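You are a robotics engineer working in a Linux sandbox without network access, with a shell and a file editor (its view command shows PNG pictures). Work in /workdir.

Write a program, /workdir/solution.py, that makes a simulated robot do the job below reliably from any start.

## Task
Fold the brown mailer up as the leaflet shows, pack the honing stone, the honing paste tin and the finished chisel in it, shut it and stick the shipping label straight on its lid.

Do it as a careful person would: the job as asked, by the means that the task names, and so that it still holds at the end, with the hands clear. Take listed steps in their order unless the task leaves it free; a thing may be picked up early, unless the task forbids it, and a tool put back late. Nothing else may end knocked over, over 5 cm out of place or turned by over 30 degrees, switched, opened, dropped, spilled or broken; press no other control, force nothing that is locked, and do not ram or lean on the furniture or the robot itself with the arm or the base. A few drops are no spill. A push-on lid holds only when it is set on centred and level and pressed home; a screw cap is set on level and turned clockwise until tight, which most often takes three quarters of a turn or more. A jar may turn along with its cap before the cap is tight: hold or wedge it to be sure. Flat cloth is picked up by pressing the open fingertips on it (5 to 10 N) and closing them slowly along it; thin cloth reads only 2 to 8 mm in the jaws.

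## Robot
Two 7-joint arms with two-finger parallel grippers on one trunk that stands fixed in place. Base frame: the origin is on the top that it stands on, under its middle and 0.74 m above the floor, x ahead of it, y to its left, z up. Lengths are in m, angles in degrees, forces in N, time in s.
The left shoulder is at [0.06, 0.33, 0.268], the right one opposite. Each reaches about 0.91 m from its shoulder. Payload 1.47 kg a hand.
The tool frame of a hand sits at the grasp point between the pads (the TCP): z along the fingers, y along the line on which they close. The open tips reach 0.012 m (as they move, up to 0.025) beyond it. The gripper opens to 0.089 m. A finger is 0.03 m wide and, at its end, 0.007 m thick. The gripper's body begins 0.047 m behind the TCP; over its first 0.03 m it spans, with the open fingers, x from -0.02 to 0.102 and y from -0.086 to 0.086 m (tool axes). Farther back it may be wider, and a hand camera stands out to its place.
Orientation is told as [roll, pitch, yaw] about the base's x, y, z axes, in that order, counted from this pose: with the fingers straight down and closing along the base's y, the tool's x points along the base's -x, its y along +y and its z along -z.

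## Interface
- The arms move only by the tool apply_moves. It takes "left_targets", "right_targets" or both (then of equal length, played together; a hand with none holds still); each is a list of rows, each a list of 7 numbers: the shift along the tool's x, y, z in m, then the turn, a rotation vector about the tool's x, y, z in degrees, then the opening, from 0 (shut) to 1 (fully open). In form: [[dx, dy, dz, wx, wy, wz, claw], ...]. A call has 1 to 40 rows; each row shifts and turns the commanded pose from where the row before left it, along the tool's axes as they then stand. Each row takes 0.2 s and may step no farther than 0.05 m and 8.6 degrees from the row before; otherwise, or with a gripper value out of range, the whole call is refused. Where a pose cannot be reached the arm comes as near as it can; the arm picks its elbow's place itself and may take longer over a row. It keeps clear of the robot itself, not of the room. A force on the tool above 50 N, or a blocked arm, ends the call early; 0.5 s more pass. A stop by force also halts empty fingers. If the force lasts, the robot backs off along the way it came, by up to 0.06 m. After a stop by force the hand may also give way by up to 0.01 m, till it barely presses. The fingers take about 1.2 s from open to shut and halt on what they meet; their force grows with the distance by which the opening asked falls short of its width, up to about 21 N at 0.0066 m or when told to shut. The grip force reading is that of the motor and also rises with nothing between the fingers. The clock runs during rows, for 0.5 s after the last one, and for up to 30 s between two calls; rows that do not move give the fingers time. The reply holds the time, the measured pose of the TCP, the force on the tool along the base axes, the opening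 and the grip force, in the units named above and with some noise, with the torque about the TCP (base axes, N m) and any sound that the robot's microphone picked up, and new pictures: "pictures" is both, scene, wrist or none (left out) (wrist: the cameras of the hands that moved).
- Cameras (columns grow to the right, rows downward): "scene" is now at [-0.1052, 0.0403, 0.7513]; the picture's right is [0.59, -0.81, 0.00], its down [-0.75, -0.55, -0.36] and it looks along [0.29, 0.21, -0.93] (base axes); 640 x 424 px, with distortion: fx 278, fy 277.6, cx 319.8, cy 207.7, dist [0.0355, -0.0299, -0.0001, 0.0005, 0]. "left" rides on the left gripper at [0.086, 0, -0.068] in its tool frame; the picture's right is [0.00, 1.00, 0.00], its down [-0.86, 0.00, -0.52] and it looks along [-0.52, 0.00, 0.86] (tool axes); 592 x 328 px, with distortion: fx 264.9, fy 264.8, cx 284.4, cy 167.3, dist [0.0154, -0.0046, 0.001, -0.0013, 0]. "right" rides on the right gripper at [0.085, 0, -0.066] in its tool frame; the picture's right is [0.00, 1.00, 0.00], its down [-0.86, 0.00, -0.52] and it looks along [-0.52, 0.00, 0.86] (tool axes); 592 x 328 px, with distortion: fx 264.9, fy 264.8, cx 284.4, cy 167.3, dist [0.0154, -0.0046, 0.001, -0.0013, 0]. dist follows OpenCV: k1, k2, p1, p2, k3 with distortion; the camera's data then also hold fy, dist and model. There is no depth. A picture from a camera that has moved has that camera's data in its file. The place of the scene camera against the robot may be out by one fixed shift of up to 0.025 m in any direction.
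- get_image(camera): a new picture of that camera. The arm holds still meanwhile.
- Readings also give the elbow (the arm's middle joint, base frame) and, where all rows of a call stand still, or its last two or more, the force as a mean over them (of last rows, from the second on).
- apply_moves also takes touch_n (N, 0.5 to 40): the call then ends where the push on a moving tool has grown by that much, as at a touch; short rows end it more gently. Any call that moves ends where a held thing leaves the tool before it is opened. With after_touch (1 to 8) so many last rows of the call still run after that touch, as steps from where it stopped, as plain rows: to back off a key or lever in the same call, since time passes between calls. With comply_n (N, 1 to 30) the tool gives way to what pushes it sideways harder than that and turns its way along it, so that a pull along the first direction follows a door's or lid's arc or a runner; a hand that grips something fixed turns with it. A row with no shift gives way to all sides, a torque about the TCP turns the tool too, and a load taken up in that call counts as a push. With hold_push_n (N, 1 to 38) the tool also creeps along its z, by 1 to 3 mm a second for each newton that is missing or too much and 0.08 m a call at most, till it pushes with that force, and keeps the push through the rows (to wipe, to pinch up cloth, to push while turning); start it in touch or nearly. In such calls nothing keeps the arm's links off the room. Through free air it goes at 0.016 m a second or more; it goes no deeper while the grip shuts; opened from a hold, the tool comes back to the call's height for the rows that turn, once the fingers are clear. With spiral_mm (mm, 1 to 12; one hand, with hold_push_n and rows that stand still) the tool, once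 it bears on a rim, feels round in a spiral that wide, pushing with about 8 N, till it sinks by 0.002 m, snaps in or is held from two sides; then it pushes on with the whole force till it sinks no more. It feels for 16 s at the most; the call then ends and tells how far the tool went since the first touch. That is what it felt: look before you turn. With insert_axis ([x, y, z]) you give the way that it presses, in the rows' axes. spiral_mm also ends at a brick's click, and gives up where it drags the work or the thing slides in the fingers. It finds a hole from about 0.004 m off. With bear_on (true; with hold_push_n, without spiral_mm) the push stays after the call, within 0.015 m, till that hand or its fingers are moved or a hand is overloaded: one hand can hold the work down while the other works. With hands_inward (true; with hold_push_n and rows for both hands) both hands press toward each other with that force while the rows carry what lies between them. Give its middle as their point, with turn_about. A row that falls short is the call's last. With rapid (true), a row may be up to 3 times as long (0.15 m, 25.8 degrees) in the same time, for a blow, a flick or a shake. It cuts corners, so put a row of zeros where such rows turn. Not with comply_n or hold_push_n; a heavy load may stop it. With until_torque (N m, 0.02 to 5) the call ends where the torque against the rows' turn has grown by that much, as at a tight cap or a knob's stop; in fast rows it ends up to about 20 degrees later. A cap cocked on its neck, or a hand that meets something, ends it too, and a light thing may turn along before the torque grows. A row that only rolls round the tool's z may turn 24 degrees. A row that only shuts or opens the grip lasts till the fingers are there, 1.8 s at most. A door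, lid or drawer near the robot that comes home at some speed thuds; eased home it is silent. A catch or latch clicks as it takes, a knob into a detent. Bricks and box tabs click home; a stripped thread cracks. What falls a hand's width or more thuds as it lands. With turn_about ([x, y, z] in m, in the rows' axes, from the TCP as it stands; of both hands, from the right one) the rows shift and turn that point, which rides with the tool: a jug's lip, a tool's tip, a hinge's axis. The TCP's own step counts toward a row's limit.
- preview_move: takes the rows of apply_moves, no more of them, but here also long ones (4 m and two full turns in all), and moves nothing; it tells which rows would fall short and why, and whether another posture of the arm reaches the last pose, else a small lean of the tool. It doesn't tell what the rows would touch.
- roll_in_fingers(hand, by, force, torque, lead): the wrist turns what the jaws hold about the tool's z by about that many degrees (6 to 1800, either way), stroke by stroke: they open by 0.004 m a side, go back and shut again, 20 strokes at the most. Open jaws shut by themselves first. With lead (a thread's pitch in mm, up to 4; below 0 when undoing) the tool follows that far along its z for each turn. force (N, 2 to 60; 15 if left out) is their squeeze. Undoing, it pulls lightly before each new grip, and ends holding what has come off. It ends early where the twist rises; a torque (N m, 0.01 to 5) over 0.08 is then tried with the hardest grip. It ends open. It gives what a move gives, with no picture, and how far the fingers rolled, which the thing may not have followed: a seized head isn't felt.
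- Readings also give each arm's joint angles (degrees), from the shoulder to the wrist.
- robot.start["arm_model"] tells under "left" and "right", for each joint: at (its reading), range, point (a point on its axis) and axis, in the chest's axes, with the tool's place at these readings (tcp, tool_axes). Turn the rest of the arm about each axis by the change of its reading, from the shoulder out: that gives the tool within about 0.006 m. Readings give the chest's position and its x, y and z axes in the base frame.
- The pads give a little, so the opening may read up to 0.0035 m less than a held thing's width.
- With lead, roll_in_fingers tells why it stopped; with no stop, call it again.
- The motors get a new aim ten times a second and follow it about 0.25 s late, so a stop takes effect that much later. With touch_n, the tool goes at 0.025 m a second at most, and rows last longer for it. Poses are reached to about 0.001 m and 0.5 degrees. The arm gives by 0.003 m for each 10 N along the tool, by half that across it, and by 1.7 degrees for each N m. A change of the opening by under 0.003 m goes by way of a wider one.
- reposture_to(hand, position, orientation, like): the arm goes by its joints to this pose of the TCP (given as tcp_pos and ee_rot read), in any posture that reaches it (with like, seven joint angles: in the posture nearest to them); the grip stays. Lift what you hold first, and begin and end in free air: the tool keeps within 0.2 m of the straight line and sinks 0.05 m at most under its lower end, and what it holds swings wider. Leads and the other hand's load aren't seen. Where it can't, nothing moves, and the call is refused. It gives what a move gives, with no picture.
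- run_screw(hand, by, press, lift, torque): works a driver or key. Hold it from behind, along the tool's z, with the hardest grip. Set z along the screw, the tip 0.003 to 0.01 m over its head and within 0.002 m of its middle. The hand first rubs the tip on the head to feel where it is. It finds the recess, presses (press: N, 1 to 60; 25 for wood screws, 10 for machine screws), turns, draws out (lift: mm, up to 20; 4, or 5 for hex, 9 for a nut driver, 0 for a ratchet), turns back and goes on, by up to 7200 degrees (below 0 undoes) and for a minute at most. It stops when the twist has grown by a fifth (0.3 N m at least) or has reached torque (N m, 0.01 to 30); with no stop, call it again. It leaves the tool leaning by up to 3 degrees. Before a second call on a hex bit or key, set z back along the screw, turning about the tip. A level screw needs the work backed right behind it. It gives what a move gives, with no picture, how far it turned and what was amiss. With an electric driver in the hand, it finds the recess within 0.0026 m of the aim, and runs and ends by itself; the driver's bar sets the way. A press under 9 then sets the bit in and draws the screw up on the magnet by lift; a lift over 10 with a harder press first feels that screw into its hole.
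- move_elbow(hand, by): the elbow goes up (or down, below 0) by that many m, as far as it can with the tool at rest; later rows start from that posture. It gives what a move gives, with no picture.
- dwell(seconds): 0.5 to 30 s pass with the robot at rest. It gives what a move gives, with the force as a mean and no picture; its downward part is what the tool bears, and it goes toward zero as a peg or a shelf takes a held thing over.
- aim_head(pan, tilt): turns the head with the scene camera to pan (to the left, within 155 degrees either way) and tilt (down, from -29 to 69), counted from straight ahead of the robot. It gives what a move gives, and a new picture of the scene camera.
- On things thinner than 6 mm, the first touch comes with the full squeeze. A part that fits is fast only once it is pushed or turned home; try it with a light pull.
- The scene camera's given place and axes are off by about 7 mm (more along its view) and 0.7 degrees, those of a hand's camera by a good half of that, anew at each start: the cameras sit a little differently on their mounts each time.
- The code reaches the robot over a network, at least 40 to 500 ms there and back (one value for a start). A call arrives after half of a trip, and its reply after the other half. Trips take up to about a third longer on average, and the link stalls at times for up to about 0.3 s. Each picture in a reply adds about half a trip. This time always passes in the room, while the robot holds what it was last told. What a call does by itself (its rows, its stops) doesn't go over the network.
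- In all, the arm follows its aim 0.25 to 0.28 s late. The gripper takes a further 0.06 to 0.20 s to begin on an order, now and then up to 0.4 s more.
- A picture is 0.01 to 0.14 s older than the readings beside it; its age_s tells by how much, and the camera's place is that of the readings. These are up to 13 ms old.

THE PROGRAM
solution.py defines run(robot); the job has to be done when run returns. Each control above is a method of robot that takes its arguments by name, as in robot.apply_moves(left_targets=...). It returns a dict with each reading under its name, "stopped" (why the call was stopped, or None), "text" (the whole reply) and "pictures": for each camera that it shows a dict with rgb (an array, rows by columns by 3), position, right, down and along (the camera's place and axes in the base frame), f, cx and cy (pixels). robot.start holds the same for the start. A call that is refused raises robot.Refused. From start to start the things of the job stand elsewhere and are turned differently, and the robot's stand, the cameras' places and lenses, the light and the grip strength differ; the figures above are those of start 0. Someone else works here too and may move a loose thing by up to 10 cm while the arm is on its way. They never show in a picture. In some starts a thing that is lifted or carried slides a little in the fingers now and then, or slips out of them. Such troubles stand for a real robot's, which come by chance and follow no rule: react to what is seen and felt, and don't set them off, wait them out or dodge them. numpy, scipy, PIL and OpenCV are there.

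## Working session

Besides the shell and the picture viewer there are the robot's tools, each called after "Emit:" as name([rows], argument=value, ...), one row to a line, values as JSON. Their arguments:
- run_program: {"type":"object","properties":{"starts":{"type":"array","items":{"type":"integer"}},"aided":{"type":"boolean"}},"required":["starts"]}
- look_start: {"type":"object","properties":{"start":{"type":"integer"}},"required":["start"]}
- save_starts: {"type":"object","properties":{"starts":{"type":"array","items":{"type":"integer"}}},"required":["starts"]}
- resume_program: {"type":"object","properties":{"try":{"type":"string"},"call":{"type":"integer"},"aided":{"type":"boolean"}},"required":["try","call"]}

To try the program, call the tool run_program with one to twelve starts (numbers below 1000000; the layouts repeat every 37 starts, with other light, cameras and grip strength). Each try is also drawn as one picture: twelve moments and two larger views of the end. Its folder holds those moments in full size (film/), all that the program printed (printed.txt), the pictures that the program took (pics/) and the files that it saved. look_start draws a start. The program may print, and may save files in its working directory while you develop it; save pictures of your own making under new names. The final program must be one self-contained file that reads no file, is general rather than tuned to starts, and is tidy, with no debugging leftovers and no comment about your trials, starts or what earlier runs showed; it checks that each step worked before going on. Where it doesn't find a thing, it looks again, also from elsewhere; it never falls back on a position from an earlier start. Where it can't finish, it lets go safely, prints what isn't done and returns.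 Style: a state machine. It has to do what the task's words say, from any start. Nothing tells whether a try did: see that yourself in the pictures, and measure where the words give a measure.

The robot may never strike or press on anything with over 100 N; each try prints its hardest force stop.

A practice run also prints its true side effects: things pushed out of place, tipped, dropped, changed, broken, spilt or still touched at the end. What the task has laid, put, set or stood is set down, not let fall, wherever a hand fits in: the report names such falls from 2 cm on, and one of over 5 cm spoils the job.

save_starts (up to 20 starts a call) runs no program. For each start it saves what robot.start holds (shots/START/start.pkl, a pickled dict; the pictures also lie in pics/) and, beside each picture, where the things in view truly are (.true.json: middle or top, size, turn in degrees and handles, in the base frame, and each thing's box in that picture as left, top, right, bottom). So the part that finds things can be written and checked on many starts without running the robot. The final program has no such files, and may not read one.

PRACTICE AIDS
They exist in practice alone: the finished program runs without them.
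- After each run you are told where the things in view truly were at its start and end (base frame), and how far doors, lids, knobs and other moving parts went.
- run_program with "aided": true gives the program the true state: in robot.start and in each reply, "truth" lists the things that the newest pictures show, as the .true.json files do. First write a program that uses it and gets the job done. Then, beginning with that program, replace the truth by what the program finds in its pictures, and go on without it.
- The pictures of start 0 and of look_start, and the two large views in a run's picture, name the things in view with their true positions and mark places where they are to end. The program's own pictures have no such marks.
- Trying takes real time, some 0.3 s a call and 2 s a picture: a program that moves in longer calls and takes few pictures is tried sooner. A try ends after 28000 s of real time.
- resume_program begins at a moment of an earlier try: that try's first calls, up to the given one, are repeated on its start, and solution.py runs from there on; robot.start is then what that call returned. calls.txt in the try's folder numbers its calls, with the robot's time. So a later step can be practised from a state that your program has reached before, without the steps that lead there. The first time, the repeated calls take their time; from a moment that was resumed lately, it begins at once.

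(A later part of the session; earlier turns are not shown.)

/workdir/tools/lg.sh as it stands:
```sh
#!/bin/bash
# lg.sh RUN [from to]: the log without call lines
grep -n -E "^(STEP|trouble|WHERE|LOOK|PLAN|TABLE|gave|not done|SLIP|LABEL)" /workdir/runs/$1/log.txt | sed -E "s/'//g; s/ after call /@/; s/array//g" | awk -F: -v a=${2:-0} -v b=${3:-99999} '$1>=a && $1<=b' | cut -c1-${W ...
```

```bash
cd /workdir && ls && wc -l src/*.py && tools/lg.sh 091_start4453 | head -150
```

```text
__pycache__
dev.py
kin.py
lib0.py
lib1.py
pdata.py
pics
runs
shots
solution.py
src
start0
state
tools
v
   141 src/a_core.py
   149 src/ab_arm.py
   292 src/ac_rig.py
   135 src/b_mailer.py
   365 src/bb_vision.py
    87 src/bc_things.py
   219 src/c_paths.py
   102 src/d_handling.py
   310 src/e_fold.py
   212 src/f_room.py
   352 src/g_pack.py
   132 src/h_label.py
   167 src/i_seeing.py
   142 src/k_job.py
  2805 total
1:STEP (survey,)@0
32:TABLE [ 0.464 -0.78   0.4  ] ( 0.3, 0.3,-0.0) 
33:PLAN 4.1 -1 8 1 li(0.39,-0.20,-10,s1,0.37) fr(0.39,-0.20,-10,s1,0.01) ba(0.39,-0.20,-10,s1,0.01) e(0.39,-0.20,-10,s1,0.01) e(0.39,-0.12,10,s-1,0.07) si(0.39,-0.12,10,s-1,0.02) w(0.39,-0.1
34:STEP (shift_aside, honing paste tin)@26
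48:SLIP 8 honing paste tin [-1.   0.   0.8] 2.8 True (true, ([-0.3,  0.5,  0.3]), 0, -6.0)
54:STEP (shift_aside, finished chisel)@40
68:SLIP 11 finished chisel [-1.   0.   0.5] -0.5 True (true, ([ 0.1, -0.3, -0.4]), 0, 0.0)
74:STEP (raise_front_wall,)@54
87:LOOK 13 0.2s ( 0.5, 0.4,-0.0)  {} 
100:LOOK 14 0.3s ( 0.2, 0.2, 0.1)  {front: 16} 
114:LOOK 15 0.3s ( 0.2, 0.0, 0.0)  {front: 64} 
115:STEP (start_back_wall,)@91
120:LOOK 16 0.4s ( 0.1,-0.7,-0.0)  {} 
132:LOOK 17 0.9s (-0.1, 0.0, 0.2)  {front: 65, back: 23, lid: 10} 
133:STEP (crease_front_wall,)@106
137:LOOK 18 0.5s (-0.2,-0.2, 0.1)  {} 
149:LOOK 19 0.7s ( 0.1,-0.6,-0.1)  {front: 47} 
163:LOOK 20 0.6s ( 0.3,-0.2, 0.1)  {front: 90, +fe: -34, -fe: -32} 
172:LOOK 21 0.5s ( 0.2,-0.4, 0.1)  {front: 88} 
173:STEP (raise_back_wall,)@141
177:LOOK 22 0.4s ( 0.2,-0.3, 0.1)  {} 
197:LOOK 23 0.9s ( 0.3,-0.1,-0.1)  {back: 65, lid: 13} 
198:STEP (fold_ears, 1)@163
202:LOOK 24 0.5s ( 0.3,-0.1,-0.2)  {} 
210:LOOK 25 0.4s ( 0.7,-0.4,-0.1)  {} 
219:LOOK 26 0.7s (-0.2, 0.3,-0.1)  {+be: 84, back: 53} 
228:LOOK 27 0.5s (-0.2, 0.5,-0.1)  {+fe: 87, back: 55} 
229:STEP (fold_ears, -1)@189
236:LOOK 28 0.3s ( 0.4,-0.1,-0.1)  {} 
244:LOOK 29 0.4s ( 0.7,-0.8,-0.1)  {} 
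249:LOOK 30 0.3s ( 1.1,-1.2,-0.2)  {} 
258:LOOK 31 0.7s ( 1.0,-1.1,-0.0)  {-be: 89, back: 49} 
266:LOOK 32 0.6s ( 0.9,-1.0,-0.0)  {-fe: 87, back: 49} 
267:STEP (fold_side, -1)@221
275:LOOK 33 0.3s ( 0.6,-0.0, 0.1)  {} 
284:LOOK 34 0.7s ( 0.6,-0.1,-0.0)  {back: 89, +be: 86} 
292:LOOK 35 0.8s (-1.5, 0.2,-0.3)  {lid: -18, back: 91} 
303:LOOK 36 1.1s (-0.3, 0.2, 0.3) -fe:85/90 -be:85/90 {-o: 89, -t: 13, -i: 11} 
327:LOOK 37 0.7s (-0.8, 0.5, 0.2) -t:88/59 -i:105/120 {-t: 88, -i: 105} 
328:STEP (fold_side, 1)@276
335:LOOK 38 0.2s (-0.3, 0.1, 0.1) -t:88/59 -i:104/120 {} 
345:LOOK 39 0.6s (-0.4,-0.5, 0.0) +be:83/90 -t:87/60 -i:105/119 {+o: 88, +t: 8, +i: 10} 
366:LOOK 40 0.8s (-0.5,-0.0, 0.1) +t:90/60 +i:104/120 -t:87/61 -i:105/119 {+t: 90, +i: 104} 
385:LOOK 41 0.8s (-0.4,-0.6, 0.0) +t:89/61 +i:103/119 -t:89/60 -i:103/119 {-t: 89, -i: 103} 
386:STEP (seat_side, 1)@329
392:LOOK 42 0.8s (-0.2,-0.9, 0.0) +o:44/52 +t:85/36 +i:102/72 -t:88/60 -i:103/119 {} 
393:WHERE [seat_side:278, hold_tray:270] (np.int64(5), np.int64(5), ([ 0.079, -0.012,  0.08 ,  0.088]), ([37, 37,  1,  0]))
394:trouble: a side has sprung open
403:LOOK 43 2.3s ( 2.8,-7.0,-16.0) front:89/84 +o:44/50 +t:85/36 +i:102/71 -o:91/51 -t:88/35 -i:103/72 {} 
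404:WHERE [observe:89, observe:67] (np.int64(5), np.int64(5), ([0.218, 0.279, 0.498, 0.168]), ([0, 0, 0, 0]))
405:trouble: the mailer is not seen as it should be
412:STEP (right_mailer,)@348
418:WHERE [right_mailer:103, press:287] (np.int64(5), np.int64(5), ([ 0.281, -0.011,  0.226,  0.168]), ([4, 1, 7, 0]))
419:trouble: nothing was felt under the holding hand
426:LOOK 47 0.6s (44.4,-1.3,-0.5) +fe:91/87 +t:79/36 +i:23/71 -be:90/86 -t:82/35 -i:105/72 {} TIPPED
427:STEP (right_mailer,)@359
433:WHERE [right_mailer:103, press:287] (np.int64(5), np.int64(5), ([ 0.288, -0.011,  0.07 ,  0.056]), ([0, 2, 0, 0]))
434:trouble: nothing was felt under the holding hand
443:LOOK 48 1.6s ( 1.1, 0.2, 0.3) +t:77/36 +i:27/71 -be:91/86 -t:72/35 -i:32/71 {} 
444:STEP (fold_side, -1)@372
448:LOOK 49 1.2s ( 1.4,-0.5, 0.2) +t:75/36 +i:29/71 -be:90/86 -t:69/35 -i:34/71 {} 
456:LOOK 50 1.5s ( 0.4,-1.1, 0.3) back:81/55 +be:91/86 +i:30/71 -o:43/49 -t:71/35 -i:37/71 {} 
461:LOOK 51 1.3s ( 0.7,-1.2,-0.1) back:84/55 +i:30/71 -o:43/49 -i:37/71 {} 
462:WHERE [fold_side:181, bring:102, carry:76, look:76, observe:89, observe:67] (np.int64(5), np.int64(5), ([ 0.181, -0.014,  0.075,  0.168]), ([0, 3, 6, 0]))
463:trouble: the mailer is not seen as it should be
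471:LOOK 52 0.8s ( 1.8,-3.0,-0.1) +o:35/41 +t:72/36 +i:33/71 -t:66/35 -i:37/71 {} 
472:STEP (fold_side, -1)@393
476:LOOK 53 1.6s ( 1.6,-3.5,-0.2) +o:34/41 +t:71/36 +i:35/71 -t:64/35 -i:39/71 {} 
480:WHERE [fold_side:188, take_back_ear:160, grasp:61] (np.int64(5), np.int64(5), ([ 0.198, -0.014,  0.237,  0.168]), ([0, 0, 8, 0]))
481:trouble: a finger landed on the back ear
489:LOOK 54 1.4s ( 1.6,-3.3,-0.1) +o:47/52 +t:63/36 +i:32/72 -t:62/35 -i:41/71 {} 
490:STEP (fold_ears, 1)@406
494:LOOK 55 1.0s ( 1.5,-2.7, 0.0) +t:61/36 +i:34/72 -t:61/35 -i:43/71 {} 
502:LOOK 56 0.8s ( 0.6,-3.1,-0.2) back:84/58 +be:33/86 +i:34/72 -t:61/35 -i:43/71 {} 
503:WHERE [fold_ears:143, bring:100, look:76, observe:89, observe:67] (np.int64(5), np.int64(5), ([ 0.174, -0.015,  0.232,  0.145]), ([0, 6, 6, 6]))
504:trouble: the mailer is not seen as it should be
512:LOOK 57 1.5s ( 1.6,-2.7,-0.1) +t:60/36 +i:35/72 -t:59/35 -i:45/71 {} 
513:STEP (fold_ears, 1)@423
517:LOOK 58 1.5s ( 1.5,-2.4,-0.1) +t:58/36 +i:37/72 -t:57/35 -i:46/71 {} 
525:LOOK 59 1.4s (-0.8,-2.8,-0.1) back:84/58 +be:34/86 +i:37/72 -t:57/35 -i:46/71 {} 
526:WHERE [fold_ears:143, bring:100, look:76, observe:89, observe:67] (np.int64(5), np.int64(5), ([ 0.173, -0.015,  0.232,  0.145]), ([0, 6, 6, 6]))
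527:trouble: the mailer is not seen as it should be
535:LOOK 60 1.3s ( 1.4,-2.4,-0.2) +t:56/36 +i:38/72 -t:56/35 -i:48/71 {} 
536:STEP (fold_ears, 1)@440
540:LOOK 61 1.7s ( 1.7,-2.2,-0.3) +t:55/36 +i:39/72 -be:90/86 -t:55/35 -i:49/71 {} 
548:LOOK 62 1.5s (-0.3,-2.5,-0.2) back:84/58 +be:35/86 +i:39/72 -t:55/35 -i:49/71 {} 
549:WHERE [fold_ears:143, bring:100, look:76, observe:89, observe:67] (np.int64(5), np.int64(5), ([ 0.173, -0.015,  0.232,  0.145]), ([0, 6, 1, 6]))
550:trouble: the mailer is not seen as it should be
558:LOOK 63 1.1s ( 1.5,-2.0,-0.2) +t:54/36 +i:41/72 -t:53/35 -i:51/71 {} 
559:STEP (fold_ears, 1)@457
563:LOOK 64 1.7s ( 1.5,-2.0,-0.2) +t:52/36 +i:42/72 -t:52/35 -i:52/71 {} 
571:LOOK 65 0.9s ( 1.2,-2.2,-0.2) back:84/58 +be:35/86 +i:42/71 -t:52/35 -i:52/71 {} 
572:WHERE [fold_ears:143, bring:100, look:76, observe:89, observe:67] (np.int64(5), np.int64(5), ([ 0.173, -0.014,  0.232,  0.145]), ([0, 6, 1, 6]))
573:trouble: the mailer is not seen as it should be
581:LOOK 66 1.5s ( 1.4,-1.7,-0.1) +t:51/36 +i:44/71 -be:90/86 -t:51/35 -i:53/71 {} 
582:STEP (fold_ears, 1)@474
586:LOOK 67 1.2s ( 1.4,-1.7,-0.1) +t:50/36 +i:45/71 -t:50/35 -i:54/71 {} 
594:LOOK 68 1.4s ( 0.2,-1.9,-0.2) back:84/57 +be:36/86 +i:45/71 -t:50/35 -i:54/71 {} 
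595:WHERE [fold_ears:143, bring:100, look:76, observe:89, observe:67] (np.int64(5), np.int64(5), ([ 0.173, -0.015,  0.232,  0.145]), ([0, 6, 1, 6]))
596:trouble: the mailer is not seen as it should be
604:LOOK 69 1.6s ( 1.2,-1.2,-0.1) +t:48/36 +i:47/71 -be:90/86 -t:48/35 -i:56/71 {} 
605:gave up at the step: fold_ears 1
606:not done: folding the mailer up
607:not done: packing the honing stone
608:not done: packing the honing paste tin
609:not done: packing the finished chisel
610:not done: shutting the lid
611:not done: sticking the label on
```

```bash
cd /workdir && cat src/e_fold.py
```

```text
# ---------------------------------------------------------------- folding

EAR_SET = 74                        # an ear that rests at this fold lets its side come up
WING_SET = 78                       # and a wing at this fold goes into the tray
ROLLED_WIDTH = 0.0112               # of a side between the fingers, with its tabs in their slots


class Folding:
    """The steps of the leaflet up to the open tray."""

    def pry(self, hand, crease, outward):
        """Bends up the front wall as it lies flat: the flank of the shut fingers presses on its cut edge and takes it along."""
        rig = self.rig
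        start = tip_at(crease + (WALL + 0.021) * outward + 0.011 * UP, tool_axes(outward), 0)
        self.reach(hand, "edge", [start, moved(start, 0.03 * UP - 0.035 * outward)], back=0.03)
        rig.shift(hand, -0.0135 * UP, touch_n=2, step=0.004)
        floor = rig.pose(hand)[0][2]
        for _ in range(6):
            before = rig.pose(hand)[0]
            hover = rig.aim[hand][0] + (floor + 0.0004 - before[2]) * UP
            felt = rig.move(hand, [(hover,), (hover - 0.009 * outward,)], touch_n=2.5, step=0.002)
            if felt and (before - rig.pose(hand)[0]) @ outward < 0.0012:
                break
        else:
            raise Failed("the edge of the card was not felt")
        for force in (8, 13):
            rig.push(hand, STILL * 3, -outward - 0.2 * UP, force)
        seated = rig.aim[hand][0] - arc(outward, 0, WALL)
        rig.push(hand, [(seated + arc(outward, a, WALL),) for a in np.linspace(4, 40, 10)], -arc(outward, 13, 1), 13)
        rig.shift(hand, arc(outward, 0, WALL + 0.012) - arc(outward, 40, WALL) * vec(1, 1, 0), step=0.015)

    def raise_front_wall(self):
        rig, side = self.rig, self.front_side
        hand, holder = near_hand(side), near_hand(-side)
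        self.stand_by(hand)
        self.hold_down(holder, "base", on_base(self.box, side, self.base_lean), 26, 6 * self.box.x)
        box = self.look()
        if box.folds["front"] < 10:
            self.pry(hand, box.on("base", FRONT, 0.028 * side), box.x)
            box = self.look({"front": 16})
            if box.folds["front"] < 8:
                raise Failed("the front wall did not come up")
        way = scoop_path(box, side)
        self.reach(hand, "front wall", way + carrying_path(on_front_wall(box, side, 65), box, self.places["lift"][0]), 0.3)
        rig.move(hand, way[1:2] + STILL, step=0.005)
        rig.move(hand, way[2:], step=0.01)
        rig.move(hand, [on_front_wall(box, side, 65, 0.2)], step=0.004)
        rig.set_grip(hand, 0)
        if rig.width(hand) < 0.0015:
            raise Failed("the front wall was not caught")
        self.box = box.folded({"front": 65})
        self.stand_by(holder)
        self.look({"front": 65})

    def start_back_wall(self):
        """Breaks the back crease: the base is tipped up by its front wall while the lid is held flat."""
        rig, side = self.rig, self.front_side
        hand, holder = near_hand(side), near_hand(-side)
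        if not self.holds(holder, "flat side"):
            self.stand_by(holder)
        if not self.holds(hand, "front wall"):
            self.grasp(hand, "front wall", [on_front_wall(self.box, side, self.box.folds["front"], 0.4)])
            rig.move(hand, [on_front_wall(self.box, side, 65)])
            self.look({"front": 65})
        self.bring("lift", side)
        box = self.box
        rig.move(hand, [on_front_wall(box, side, angle) for angle in (72, 80, 88, 95, 102, 94, 86, 78, 70, 65)])
        self.reach(holder, "lid", [backed(on_flat_lid(box, -side), 0.015)], back=0.2)
        rig.move(holder, [on_flat_lid(box, -side)], step=0.005)
        rig.move(hand, [base_lifted(box, side, tilt) for tilt in (*np.linspace(0, 90, 16), *np.linspace(90, 42, 7))])
        self.let_go(holder)
        rig.move(hand, [base_lifted(box, side, tilt) for tilt in np.linspace(42, 0, 7)])
        self.stand_by(holder)
        self.look(STARTED | {"front": 65})

    def hold_blank(self, stage):
        """Holds the blank down by one side. Gives that side and the free hand."""
        side = self.places[stage][1]
        hand, holder = near_hand(-side), near_hand(side)
        if self.astray(stage):
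            self.bring(stage, -side)
        if not self.holds(holder, "flat side"):
            if not self.holds(hand, "front wall"):
                self.stand_by(hand)
            self.hold_down(holder, "flat side", on_flat_side(self.look(), side), 18)
        sprung = {"front": STARTED["front"]} if self.holds(hand, "front wall") and stage == "front" else {}
        self.stand_by(hand)
        self.look(sprung)
        return side, hand

    def right_mailer(self):
        """Brings the tipped mailer back down on its base, and goes on holding it."""
        stage = self.stages_left()[0]
        side = self.places[stage][1] * (1 if self.try_number % 2 else -1)
        hand, way = near_hand(side), righting_path(self.box, side)
        self.stand_by(other(hand))
        self.reach(hand, "air", way)
        self.rig.move(hand, way, step=0.012)
        self.box = self.box.rocked(0)
        self.engage(hand, "flat side", back=0.05)
        self.rig.press(hand, 18)
        self.look()

    def crease_front_wall(self):
        """Lays the wall right over and presses its crease, so that it stays upright."""
        side, hand = self.hold_blank("front")
        rig, way = self.rig, front_path(self.box, side)
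        self.reach(hand, "wall", way)
        self.unsettle(*both_sides({"front ear": 0}))
        rig.move(hand, way[:-1], step=0.015)
        for force in (20, 27, 31, 35, 38):
            short = way[-1][0] - rig.pose(hand)[0]
            if short[2] > -0.002:
                break
            rig.push(hand, STILL * 4, short * vec(1, 1, 0) + 2 * short[2] * UP, force)
        rig.move(hand, way[-2:4:-1])
        self.stand_by(hand)
        box = self.look(both_sides({"front": 90, "front ear": -34}))
        way = easing_path(box, side)
        self.reach(hand, "wall", way)
        rig.move(hand, way, step=0.005)
        self.stand_by(hand)
        self.look({"front": min(box.folds["front"], FRONT_HELD)})

    def raise_back_wall(self):
        side, hand = self.hold_blank("back")
        rig, box = self.rig, self.box
        way = back_path(box, side)
        self.reach(hand, "wall", way, back=0.03)
        rig.move(hand, way[:21], step=0.02)
        rig.move(hand, way[21:], step=0.01)
        rig.move(hand, way[20:3:-1], step=0.03)
        self.let_go(other(hand))
        rig.shift(hand, -0.02 * box.x)
        self.box = box.folded({"back": 66, "lid": 13})
        self.stand_by(other(hand), hand)
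        self.look({"back": 66, "lid": 13})

    def fold_ears(self, side):
        rig, hand = self.rig, near_hand(side)
        self.bring(("ears", side), -side)
        for end, name in ((-1, ("back ear", side)), (1, ("front ear", side))):
            if self.box.folds[name] < EAR_SET:
                way = ear_path(self.box, end, side)
                self.reach(hand, "ear", [backed(way[0], 0.05), *way], back=0.065)
                self.unsettle(name)
                rig.move(hand, way + STILL, step=0.02)
                rig.move(hand, way[:-10:-1])
                self.let_go(hand)
                if self.look({name: 88, "back": 52}).folds[name] >= EAR_SET:
                    self.settle({name: self.box.folds[name]})

    def take_back_ear(self, side):
        """Draws the back wall upright by that ear."""
        rig, hand, box, ear = self.rig, near_hand(side), self.box, ("back ear", side)
        way = [on_back_ear(box, side, back) for back in np.linspace(box.folds["back"], BACK_HELD, 7)]
        self.unsettle(ear)
        self.grasp(hand, "back ear", [on_back_ear(box, side, box.folds["back"], 0.33, box.folds[ear]), *way], 0.33)
        rig.move(hand, way)
        for _ in range(3):
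            box = self.look({"back": BACK_HELD, ear: 89})
            if abs(box.folds["back"] - BACK_HELD) < 2.5:
                return
            rig.move(hand, [turned(rig.aim[hand], box.on("base", BACK, 0), turn(box.y, BACK_HELD - box.folds["back"]))], step=0.01)
        if box.folds["back"] < 80:
            raise Failed("the back wall did not come upright")

    def bend_lid_back(self, side):
        """Takes the lid's wings out of the way of the sides."""
        hand, way = near_hand(side), lid_back_path(self.box, side)
        self.reach(hand, "lid", way, back=0.04)
        self.rig.move(hand, way + way[-2::-1], step=0.03)
        self.let_go(hand)
        self.look({"lid": -14, "back": self.box.folds["back"]})

    def fold_side(self, side):
        """The other hand holds the back wall upright for the first side, and the first side for the second."""
        rig, hand, holder = self.rig, near_hand(side), near_hand(-side)
        self.bring("sides")
        if not self.holds(holder, "side wall"):
            self.stand_by(hand, holder)
            self.look()
            if self.is_rolled(-side):
                self.grasp(holder, "side wall", [on_side_wall(self.box, -side, 0.35)], 0.8)
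            else:
                self.take_back_ear(-side)
        if self.box.folds["lid"] > -7:
            self.bend_lid_back(side)
        box = self.box
        way = side_path(box, side)
        self.unsettle(*side_panels(side))
        self.latched.discard(side)
        if box.folds["outer", side] < 15:
            below = under_side(box, side)
            self.reach(hand, "side", [moved(below, 0.03 * side * box.y + 0.004 * UP), *way])
            lift = [turned(rig.aim[holder], box.on("base", 0, -side * SIDE), turn(side * box.x, tilt)) for tilt in np.linspace(0, 10, 6)]
            rig.move(holder, lift)
            rig.move(hand, [below], step=0.015)
            rig.together({holder: lift[::-1], hand: [(below[0] + (way[0][0] - below[0]) * part,) for part in np.linspace(0, 1, 6) ** 2]})
        else:
            self.reach(hand, "side", way)
        rig.move(hand, way[:11], step=0.02)
        self.engage(hand, "side", 0.72, 0.08)
        box = self.look({("outer", side): 89} | {(kind, side): max(8, box.folds[kind, side]) for kind in ("top", "inner")})
        way = side_path(box, side)
        if rig.move(hand, way[11:], step=0.015, touch_n=18):
            raise Failed("a side would not roll in")
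        shut = on_side_wall(box, side)
        rig.move(hand, [(way[-1][0] + (shut[0] - way[-1][0]) * part, None, way[-1][2] * (1 - part))
                        for part in (0.2, 0.4, 0.6, 0.8, 1)] + STILL * 3)
        self.engage(hand, "side wall", 0.8, 0.075)
        for force in (8, 14, 20):
            if rig.width(hand) > ROLLED_WIDTH:
                rig.push(hand, STILL * 6, side * box.y, force)
        if rig.width(hand) > ROLLED_WIDTH:
            raise Failed("the tabs of a side did not reach their slots")
        clicks = rig.clicks
        self.stroke_home(hand)
        self.settle({("front ear", side): 90, ("back ear", side): 90, "front": 89, "back": 84})
        self.box = self.box.folded({("outer", side): 90})
        if not self.is_rolled(-side):
            self.let_go(holder)
            rig.lift_elbow(hand)
        self.see_side(side, clicks)
        if self.holds(holder, "side wall") and -side not in self.latched:
            clicks = rig.clicks
            self.stroke_home(holder)
            self.see_side(-side, clicks)

    def stroke_home(self, hand):
        """Strokes the inner wall down with a light grip, till its tabs click. Without that it may spring out again,
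        and the fingers must open wide to get free of it."""
        rig, clicks, place = self.rig, self.rig.clicks, self.rig.aim[hand][0]
        for grip in (0.09, 0.07, 0.05):
            rig.set_grip(hand, 0.14)
            rig.move(hand, [(place + 0.013 * UP,)], step=0.005)
            rig.set_grip(hand, grip)
            rig.move(hand, [(place + 0.001 * UP,)] + STILL * 5, step=0.003)
            if rig.clicks > clicks:
                self.engage(hand, "side wall", 0.3, 0.075)
                break
        rig.set_grip(hand, 0.14)
        rig.move(hand, [(place,)])
        rig.set_grip(hand, 0)

    def see_side(self, side, clicks):
        """Checks a rolled side. It is fast if its tabs have clicked since that many clicks had been heard."""
        if self.rig.clicks > clicks:
            self.latched.add(side)
            self.settle(dict(zip(side_panels(side), (90, 82, 97))))
        self.look({} if side in self.latched else {("top", side): 76, ("inner", side): 104})
        if not self.is_rolled(side):
            raise Failed("a side has sprung open")

    def is_rolled(self, side):
        return self.box.folds["outer", side] > 80 and self.box.folds["top", side] + self.box.folds["inner", side] > 160

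    def hold_tray(self, side, stage):
        """Presses on the top of that side, which also takes its tabs home."""
        hand = near_hand(side)
        self.bring(stage)
        if not self.holds(hand, "side top"):
            if not self.holds(other(hand), "side wall") and not self.holds(other(hand), "side top"):
                self.stand_by(other(hand))
            self.let_go(hand)
            box, clicks = self.look(), self.rig.clicks
            if not self.is_rolled(side):
                raise Failed("a side has sprung open")
            self.hold_down(hand, "side top", on_side_top(box, side), 22)
            self.stand_by(other(hand))
            self.see_side(side, clicks)
            return self.box
        return self.look()

    def seat_side(self, side):
        self.hold_tray(side, ("wing", -side))

    def fold_wing(self, side):
        rig, hand, box = self.rig, near_hand(side), self.hold_tray(-side, ("wing", side))
        name, upright = ("wing", side), 90 - box.folds["back"]
        self.unsettle(name)
        if box.folds[name] < 45:
            way = [on_wing(box, side, upright, angle) for angle in (*np.linspace(box.folds[name], 125, 17), *np.linspace(125, 68, 8))]
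            self.grasp(hand, "wing", [on_wing(box, side, (box.folds["lid"] + upright) / 2, box.folds[name], 0.55), *way])
            rig.move(hand, way)
            self.let_go(hand)
            box = self.look({name: 62, "lid": -1})
        way = pinch_path(box, side)
        self.reach(hand, "wing", way, 0.6, 0.025)
        rig.move(hand, way + STILL * 4, step=0.01)
        rig.move(hand, way[:2:-1] + [way[0][:1]])
        self.box = box.folded({name: 87})
        self.stand_by(hand)
        if self.look({name: 85, "lid": -5}).folds[name] >= WING_SET:
            self.settle({name: 87})

    def fold_tuck(self):
        side = self.places["tuck"][1]
        rig, hand, box = self.rig, near_hand(side), self.hold_tray(-side, "tuck")
        lid, tuck = box.folds["lid"], box.folds["tuck"]
        self.unsettle("tuck")
        way = [on_tuck(box, side, *at) for at in (*keyframes([(lid, tuck + 10), (-48, 55), (-52, 104)], 15),
                                                  *keyframes([(-52, 104), (-20, 55)], 6))]
        self.grasp(hand, "tuck", [on_tuck(box, side, lid, tuck + (90 - box.folds["back"] - lid) / 2, 0.6), *way])
        rig.move(hand, way)
        self.box = box.folded({"lid": -17, "tuck": 52})
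        self.stand_by(hand, other(hand))
        self.look({"lid": -17, "tuck": 52})
```

```bash
cd /workdir && cat tools/calls.py; cat tools/sides.py | head -40; python tools/calls.py 091_start4453 267 394 2>&1 | cut -c1-200 | head -140
```

```text
import sys,re
run,a,b=sys.argv[1],int(sys.argv[2]),int(sys.argv[3]);keys=sys.argv[4:]
for i,l in enumerate(open(f'/workdir/runs/{run}/log.txt'),1):
    if not a<=i<=b or 'get_image' in l: continue
    m=re.search(r"(\{'.*?\}|\{\})(\[.*?\)\]|\[\])",l)
    if l[0]=='#' and m:
        d=eval(m[1]);pos=m[2].replace(' ','').strip('[()]')
        l=l[:m.start()]+' '.join(f'{k}={d.get(k,0):.0f}' for k in keys if k!='pos')+(' '+pos if 'pos' in keys else '')+l[m.end():]
    print(re.sub(r' +',' ',l.rstrip().replace('reposture_to','RP').replace("'",''))[:230])
import sys,re,glob,ast
for d in sorted(sum((glob.glob(f'/workdir/runs/{r}_start*') for r in sys.argv[1:]),[])):
    try: L=open(d+'/log.txt').read().split('\n')
    except: continue
    out=[];side=None
    for l in L:
        m=re.match(r"STEP \('(fold_side|seat_side)', (-?1)\)",l)
        if m: side='+' if m.group(2)=='1' else '-'; out.append('|'+m.group(1)[0]+side); continue
        if l.startswith('STEP'): side=None
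        if side is None: continue
        g=lambda k,s=side:(re.search(r"%s'?: (-?[\d.]+)"%re.escape(s+k),l) or [0,'?'])[1]
        if re.search(r"s fold_side:2[01][0-9]<",l): 
            b=re.search(r"[ {]'?back'?: ([\d.]+)",l)
            out.append(f"{g('wall top')[:2]}/{g('inner')[:-2]}"+(f"b{b[1]}" if b else ''))
        if re.search(r"s stroke_home:2[34][0-9]<fold_side:2.. +[lr]",l):
            s=side if ':216' in l.split('{')[0] else ('+' if side=='-' else '-')
            out.append(('s' if s==side else 'h')+g('wall top',s)[:2])
        if 'click' in l: out.append('CL')
        if l.startswith('trouble'): out.append('TROUBLE')
    print(d.split('/')[-1],' '.join(out)[:230])
STEP (fold_side, -1) after call 221
#222 309s swing:172<travel:163 RP r[ 494. -280.2 307.9] F=[0.1, 0.5, 0.0] w=0.2
#223 310s set_grip:132<let_go:20 l[443.8 -69.2 49. ] F=[-1.0, 0.0, -0.2] w=35.7
#224 312s withdraw:139<let_go:22 l[442.6 -43.6 113.8] F=[-0.1, -1.8, 0.3] w=35.7
#225 314s swing:172<travel:163 RP l[494.3 39.9 307.3] F=[0.3, -0.8, -0.7] w=35.7
LOOK 33 0.3s ( 0.6,-0.0, 0.1) {}
#229 316s swing:172<travel:163 RP l[310.1 -20.8 132.3] F=[0.1, 0.8, 1.0] w=35.7
#230 317s travel:165<go:44 l[309.9 -20.8 102.6] F=[-0.5, 0.0, 0.5] w=28.6
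#231 319s grasp:60<take_back_ear:160 l[317.4 -22. 63. ] F=[0.3, 0.2, 0.6] w=28.6
#232 321s set_grip:132<grasp:62 l[317.4 -22. 63. ] F=[-0.3, 0.2, -0.1] w=2.9
#233 323s take_back_ear:161<fold_side:188 l[352.6 -19.1 45.7] F=[-0.1, 0.0, 1.7] w=2.9
LOOK 34 0.7s ( 0.6,-0.1,-0.0) {back: 89, +be: 86}
#237 326s swing:172<travel:163 RP l[352.5 -18.9 45.6] F=[0.7, -1.1, 2.3] w=2.9 r[387.6 -81. 288.3] F=[0.0, 0.5, 0.3] w=0.2
#238 327s travel:165<go:44 r[384.7 -60.8 232. ] F=[0.4, 0.2, -0.1] w=0.2
#239 331s bend_lid_back:174<fold_side:190 l[352.3 -18.8 45.6] F=[0.4, 0.9, 2.6] w=2.9 r[385.5 -60.9 231.6] F=[-0.2, -0.5, 0.0] w=0.2
#240 332s withdraw:139<let_go:22 r[387.4 -74.7 268.5] F=[0.6, -0.4, -0.6] w=0.2
LOOK 35 0.8s (-1.5, 0.2,-0.3) {lid: -18, back: 91}
#244 334s travel:158<go:44 r[387.5 -79.7 284. ] F=[-0.6, -0.1, -0.4] w=0.2
#245 338s swing:172<travel:163 RP r[ 431.2 -385.2 56.4] F=[0.4, 0.6, 0.6] w=0.2
#246 339s travel:165<go:44 r[ 431.4 -386. 41. ] F=[-0.6, 0.6, -0.6] w=0.2
#247 341s fold_side:199<act:112 l[351.7 -12.1 45. ] F=[-0.8, -0.2, 0.2] w=2.9
#248 342s fold_side:200<act:112 l[350.7 -9.7 44.1] F=[-1.3, 4.6, 1.4] w=3.2 r[ 428.7 -359.1 38.2] F=[2.5, -4.7, 0.1] w=0.2
#249 344s fold_side:201<act:112 l[352.9 -19.3 45.4] F=[0.0, 0.4, 0.4] w=3.2 r[ 427.3 -362.1 39.3] F=[1.3, 0.3, -0.2] w=0.2
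#250 346s fold_side:204<act:112 r[ 412.7 -247.2 125.3] F=[0.8, -1.3, 1.2] w=26.4
LOOK 36 1.1s (-0.3, 0.2, 0.3) -fe:85/90 -be:85/90 {-o: 89, -t: 13, -i: 11}
#254 355s fold_side:208<act:112 r[ 393.4 -220.1 38.1] F=[0.1, -0.5, -1.4] w=33.5 stopped in row 27 (right hand): the held thing left the tool; the commanded pose is now the measured one
#255 356s fold_side:208<act:112 r[ 394.8 -219.7 38.1] F=[0.1, 0.1, 1.2] w=33.5
#256 358s fold_side:211<act:112 r[ 395.5 -230.4 38. ] F=[-2.0, 0.2, 5.0] w=9.7
#257 361s set_grip:132<stroke_home:237 r[ 395.4 -230.2 38.5] F=[-0.8, 1.2, -0.3] w=12.3
#258 362s stroke_home:238<fold_side:220 r[ 395.2 -231.2 49.2] F=[1.1, 1.3, -0.8] w=12.5
#259 363s set_grip:132<stroke_home:239 l[352.5 -18.6 45.3] F=[-0.8, 2.6, 1.3] w=3.1 r[ 395.3 -231.9 48.9] F=[1.4, -1.4, -0.1] w=9.2
#260 366s stroke_home:240<fold_side:220 r[ 396.9 -231. 44.7] F=[-7.8, -4.8, 22.1] w=9.2
#261 368s set_grip:132<stroke_home:237 r[ 397.2 -230.6 45. ] F=[-1.2, 1.5, 1.4] w=12.3
#262 369s stroke_home:238<fold_side:220 r[ 394.2 -231.7 49.3] F=[1.0, 0.4, -0.2] w=12.8
#263 370s set_grip:132<stroke_home:239 r[ 395. -231.7 49.7] F=[0.9, -2.0, 0.4] w=9.1
#264 372s stroke_home:240<fold_side:220 r[ 397.3 -230.9 44.5] F=[-7.3, -4.0, 22.9] w=9.1
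#265 374s set_grip:132<stroke_home:237 r[ 397.8 -230.5 45. ] F=[-0.7, 0.8, -0.3] w=12.4
#266 375s stroke_home:238<fold_side:220 r[ 395.1 -231.9 49. ] F=[0.1, 0.4, -1.2] w=12.9
#267 376s set_grip:132<stroke_home:239 r[ 395.7 -232.4 49.5] F=[0.3, -2.1, -0.1] w=9.1
#268 379s stroke_home:240<fold_side:220 r[ 397.1 -230.9 43.9] F=[-6.2, -1.9, 20.4] w=9.1
#269 381s set_grip:132<stroke_home:244 r[ 397.6 -230.8 44.1] F=[-1.2, 1.1, 0.0] w=12.7
#270 382s stroke_home:245<fold_side:220 r[ 394.5 -231.2 36.8] F=[-0.7, 0.2, 1.7] w=12.7
#271 383s set_grip:132<stroke_home:246 r[ 394.6 -231.5 36.8] F=[0.8, -3.1, -0.9] w=9.0
#272 384s set_grip:132<let_go:20 l[352.5 -18.5 45.5] F=[-0.2, 0.0, 0.4] w=28.7
#273 385s withdraw:139<let_go:22 l[384.3 -12.1 107. ] F=[-0.1, 0.6, -1.3] w=28.7
LOOK 37 0.7s (-0.8, 0.5, 0.2) -t:88/59 -i:105/120 {-t: 88, -i: 105}
STEP (fold_side, 1) after call 276
#277 387s travel:158<stand_by:36 l[384.1 -11.4 121.9] F=[0.3, -0.1, 0.3] w=28.7
#278 389s swing:172<travel:163 RP l[479.6 33.7 307.5] F=[-0.6, -0.1, -0.4] w=28.7
#279 391s carry:74<bring:102 r[ 422.5 -221.7 37.4] F=[-0.1, 0.2, -1.0] w=9.0
LOOK 38 0.2s (-0.3, 0.1, 0.1) -t:88/59 -i:104/120 {}
#283 395s swing:172<travel:163 RP l[358.6 144.2 71.1] F=[-0.5, -1.0, 0.5] w=28.7 r[ 422.3 -221.9 37.2] F=[-1.0, -1.1, -2.2] w=9.0
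#284 397s travel:165<go:44 l[358.3 144.3 40.9] F=[0.6, -0.2, -0.2] w=0.0
#285 398s fold_side:199<act:112 r[ 423.4 -228.3 36.6] F=[0.6, 1.0, 0.2] w=9.0
#286 400s fold_side:200<act:112 l[363.9 116. 37.5] F=[0.3, 0.4, -0.7] w=0.0
#287 402s fold_side:201<act:112 l[362.5 122.3 39.4] F=[-0.1, 1.0, -1.3] w=0.0 r[ 423.1 -223. 37.2] F=[0.2, -2.2, -0.1] w=9.0
#288 405s fold_side:204<act:112 l[382.9 6.1 124.4] F=[-0.9, 1.0, 0.9] w=26.3
LOOK 39 0.6s (-0.4,-0.5, 0.0) +be:83/90 -t:87/60 -i:105/119 {+o: 88, +t: 8, +i: 10}
#292 412s fold_side:208<act:112 l[389.2 -24.5 38. ] F=[-1.0, 5.7, 5.0] w=24.6 r[ 422.2 -223.7 37. ] F=[2.1, -2.7, -0.7] w=9.0
#293 415s fold_side:211<act:112 l[387.4 -15.5 36.8] F=[0.3, 0.9, 0.8] w=9.2
#294 416s set_grip:132<stroke_home:237 l[387.5 -16. 37.1] F=[0.0, -1.4, 0.5] w=12.2
#295 417s stroke_home:238<fold_side:220 l[387.1 -16.1 48.7] F=[-0.1, -1.8, -1.1] w=12.8
#296 418s set_grip:132<stroke_home:239 l[387.2 -15.2 48.4] F=[0.7, -1.3, -0.1] w=9.1
#297 420s stroke_home:240<fold_side:220 l[388.4 -16. 40.3] F=[-1.2, 2.5, 6.2] w=9.1 r[ 422.5 -223.1 37.1] F=[1.9, -2.8, -0.2] w=9.0
#298 422s set_grip:132<stroke_home:237 l[388.4 -16.5 40.4] F=[0.2, -0.3, 0.7] w=12.6
#299 423s stroke_home:238<fold_side:220 l[386.9 -16.4 48.7] F=[0.1, -1.9, -0.3] w=12.6
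#300 424s set_grip:132<stroke_home:239 l[387. -16. 48.8] F=[0.1, 1.3, -0.3] w=9.2
#301 426s stroke_home:240<fold_side:220 l[387.7 -16.5 46. ] F=[-5.7, 7.1, 19.1] w=9.2 r[ 422.4 -223.4 36.9] F=[1.1, -2.4, -1.7] w=9.0
#302 428s set_grip:132<stroke_home:237 l[387.3 -16.4 46.5] F=[0.0, -1.5, 1.2] w=12.7
#303 430s stroke_home:238<fold_side:220 l[387. -15.7 48.3] F=[0.2, -1.4, -1.1] w=12.7
#304 431s set_grip:132<stroke_home:239 l[386.9 -15.6 48.8] F=[0.0, -0.6, 0.1] w=9.1
#305 433s stroke_home:240<fold_side:220 l[387.6 -16.6 46.5] F=[-7.1, 7.5, 18.7] w=9.1 r[ 422.5 -223.5 36.8] F=[1.3, -2.3, -1.0] w=9.0
#306 434s set_grip:132<stroke_home:244 l[387.2 -16.8 46.5] F=[1.0, -0.1, 0.2] w=12.8
#307 435s stroke_home:245<fold_side:220 l[387. -16.1 36.6] F=[-0.4, -0.3, 0.5] w=12.4
#308 436s set_grip:132<stroke_home:246 l[386.9 -15.7 36.2] F=[-0.2, 0.0, 0.4] w=9.2
LOOK 40 0.8s (-0.5,-0.0, 0.1) +t:90/60 +i:104/120 -t:87/61 -i:105/119 {+t: 90, +i: 104}
#312 439s set_grip:132<stroke_home:237 r[ 422.3 -222.3 36.7] F=[-0.3, 0.6, -0.7] w=12.5
#313 440s stroke_home:238<fold_side:229 l[387.1 -16. 36.8] F=[0.8, -2.3, -0.6] w=9.2 r[ 421.9 -221.6 48.8] F=[0.2, 1.1, -1.6] w=12.5
#314 442s set_grip:132<stroke_home:239 r[ 421.8 -222.6 49.5] F=[-1.0, -0.2, -0.1] w=9.5
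#315 444s stroke_home:240<fold_side:229 r[ 423.8 -222.4 40.2] F=[0.9, -1.3, 6.3] w=9.3
#316 446s set_grip:132<stroke_home:237 r[ 423.5 -222.2 40.2] F=[-0.4, 1.5, 0.4] w=12.4
#317 447s stroke_home:238<fold_side:229 r[ 422.1 -222.1 49.4] F=[-0.2, 1.7, -0.2] w=12.4
#318 448s set_grip:132<stroke_home:239 r[ 422.4 -223.1 49.2] F=[1.8, 0.9, -0.7] w=9.1
#319 451s stroke_home:240<fold_side:229 l[387.3 -15.7 36. ] F=[3.2, 0.4, -0.4] w=9.2 r[ 423.9 -222.4 44.5] F=[-8.0, -2.7, 19.6] w=9.1
#320 452s set_grip:132<stroke_home:237 r[ 423.8 -222.1 44.5] F=[0.0, 1.0, 0.0] w=12.8
#321 454s stroke_home:238<fold_side:229 r[ 422.3 -222.3 49.3] F=[0.4, 2.0, -0.8] w=12.8
#322 455s set_grip:132<stroke_home:239 r[ 422.1 -222.6 49.5] F=[1.2, -0.3, -0.2] w=9.2
#323 457s stroke_home:240<fold_side:229 r[ 424.5 -221.8 44.8] F=[-5.5, -0.7, 19.8] w=9.2
#324 459s set_grip:132<stroke_home:244 r[ 424. -221.7 44.7] F=[-1.5, 1.7, -0.5] w=12.8
#325 460s stroke_home:245<fold_side:229 r[ 421.9 -222.5 36.1] F=[-0.8, 2.0, 0.5] w=12.2
#326 461s set_grip:132<stroke_home:246 r[ 422. -222.6 36. ] F=[0.4, 0.4, 0.3] w=9.3
LOOK 41 0.8s (-0.4,-0.6, 0.0) +t:89/61 +i:103/119 -t:89/60 -i:103/119 {-t: 89, -i: 103}
STEP (seat_side, 1) after call 329
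#330 464s set_grip:132<let_go:20 l[387.1 -15.2 36.9] F=[-0.1, -1.1, 1.3] w=71.0
#331 465s withdraw:139<let_go:22 l[387.1 -16.1 111.5] F=[0.1, 0.2, -0.6] w=71.0
LOOK 42 0.8s (-0.2,-0.9, 0.0) +o:44/52 +t:85/36 +i:102/72 -t:88/60 -i:103/119 {}
WHERE [seat_side:278, hold_tray:270] (np.int64(5), np.int64(5), array([ 0.079, -0.012, 0.08 , 0.088]), array([37, 37, 1, 0]))
trouble: a side has sprung open
```

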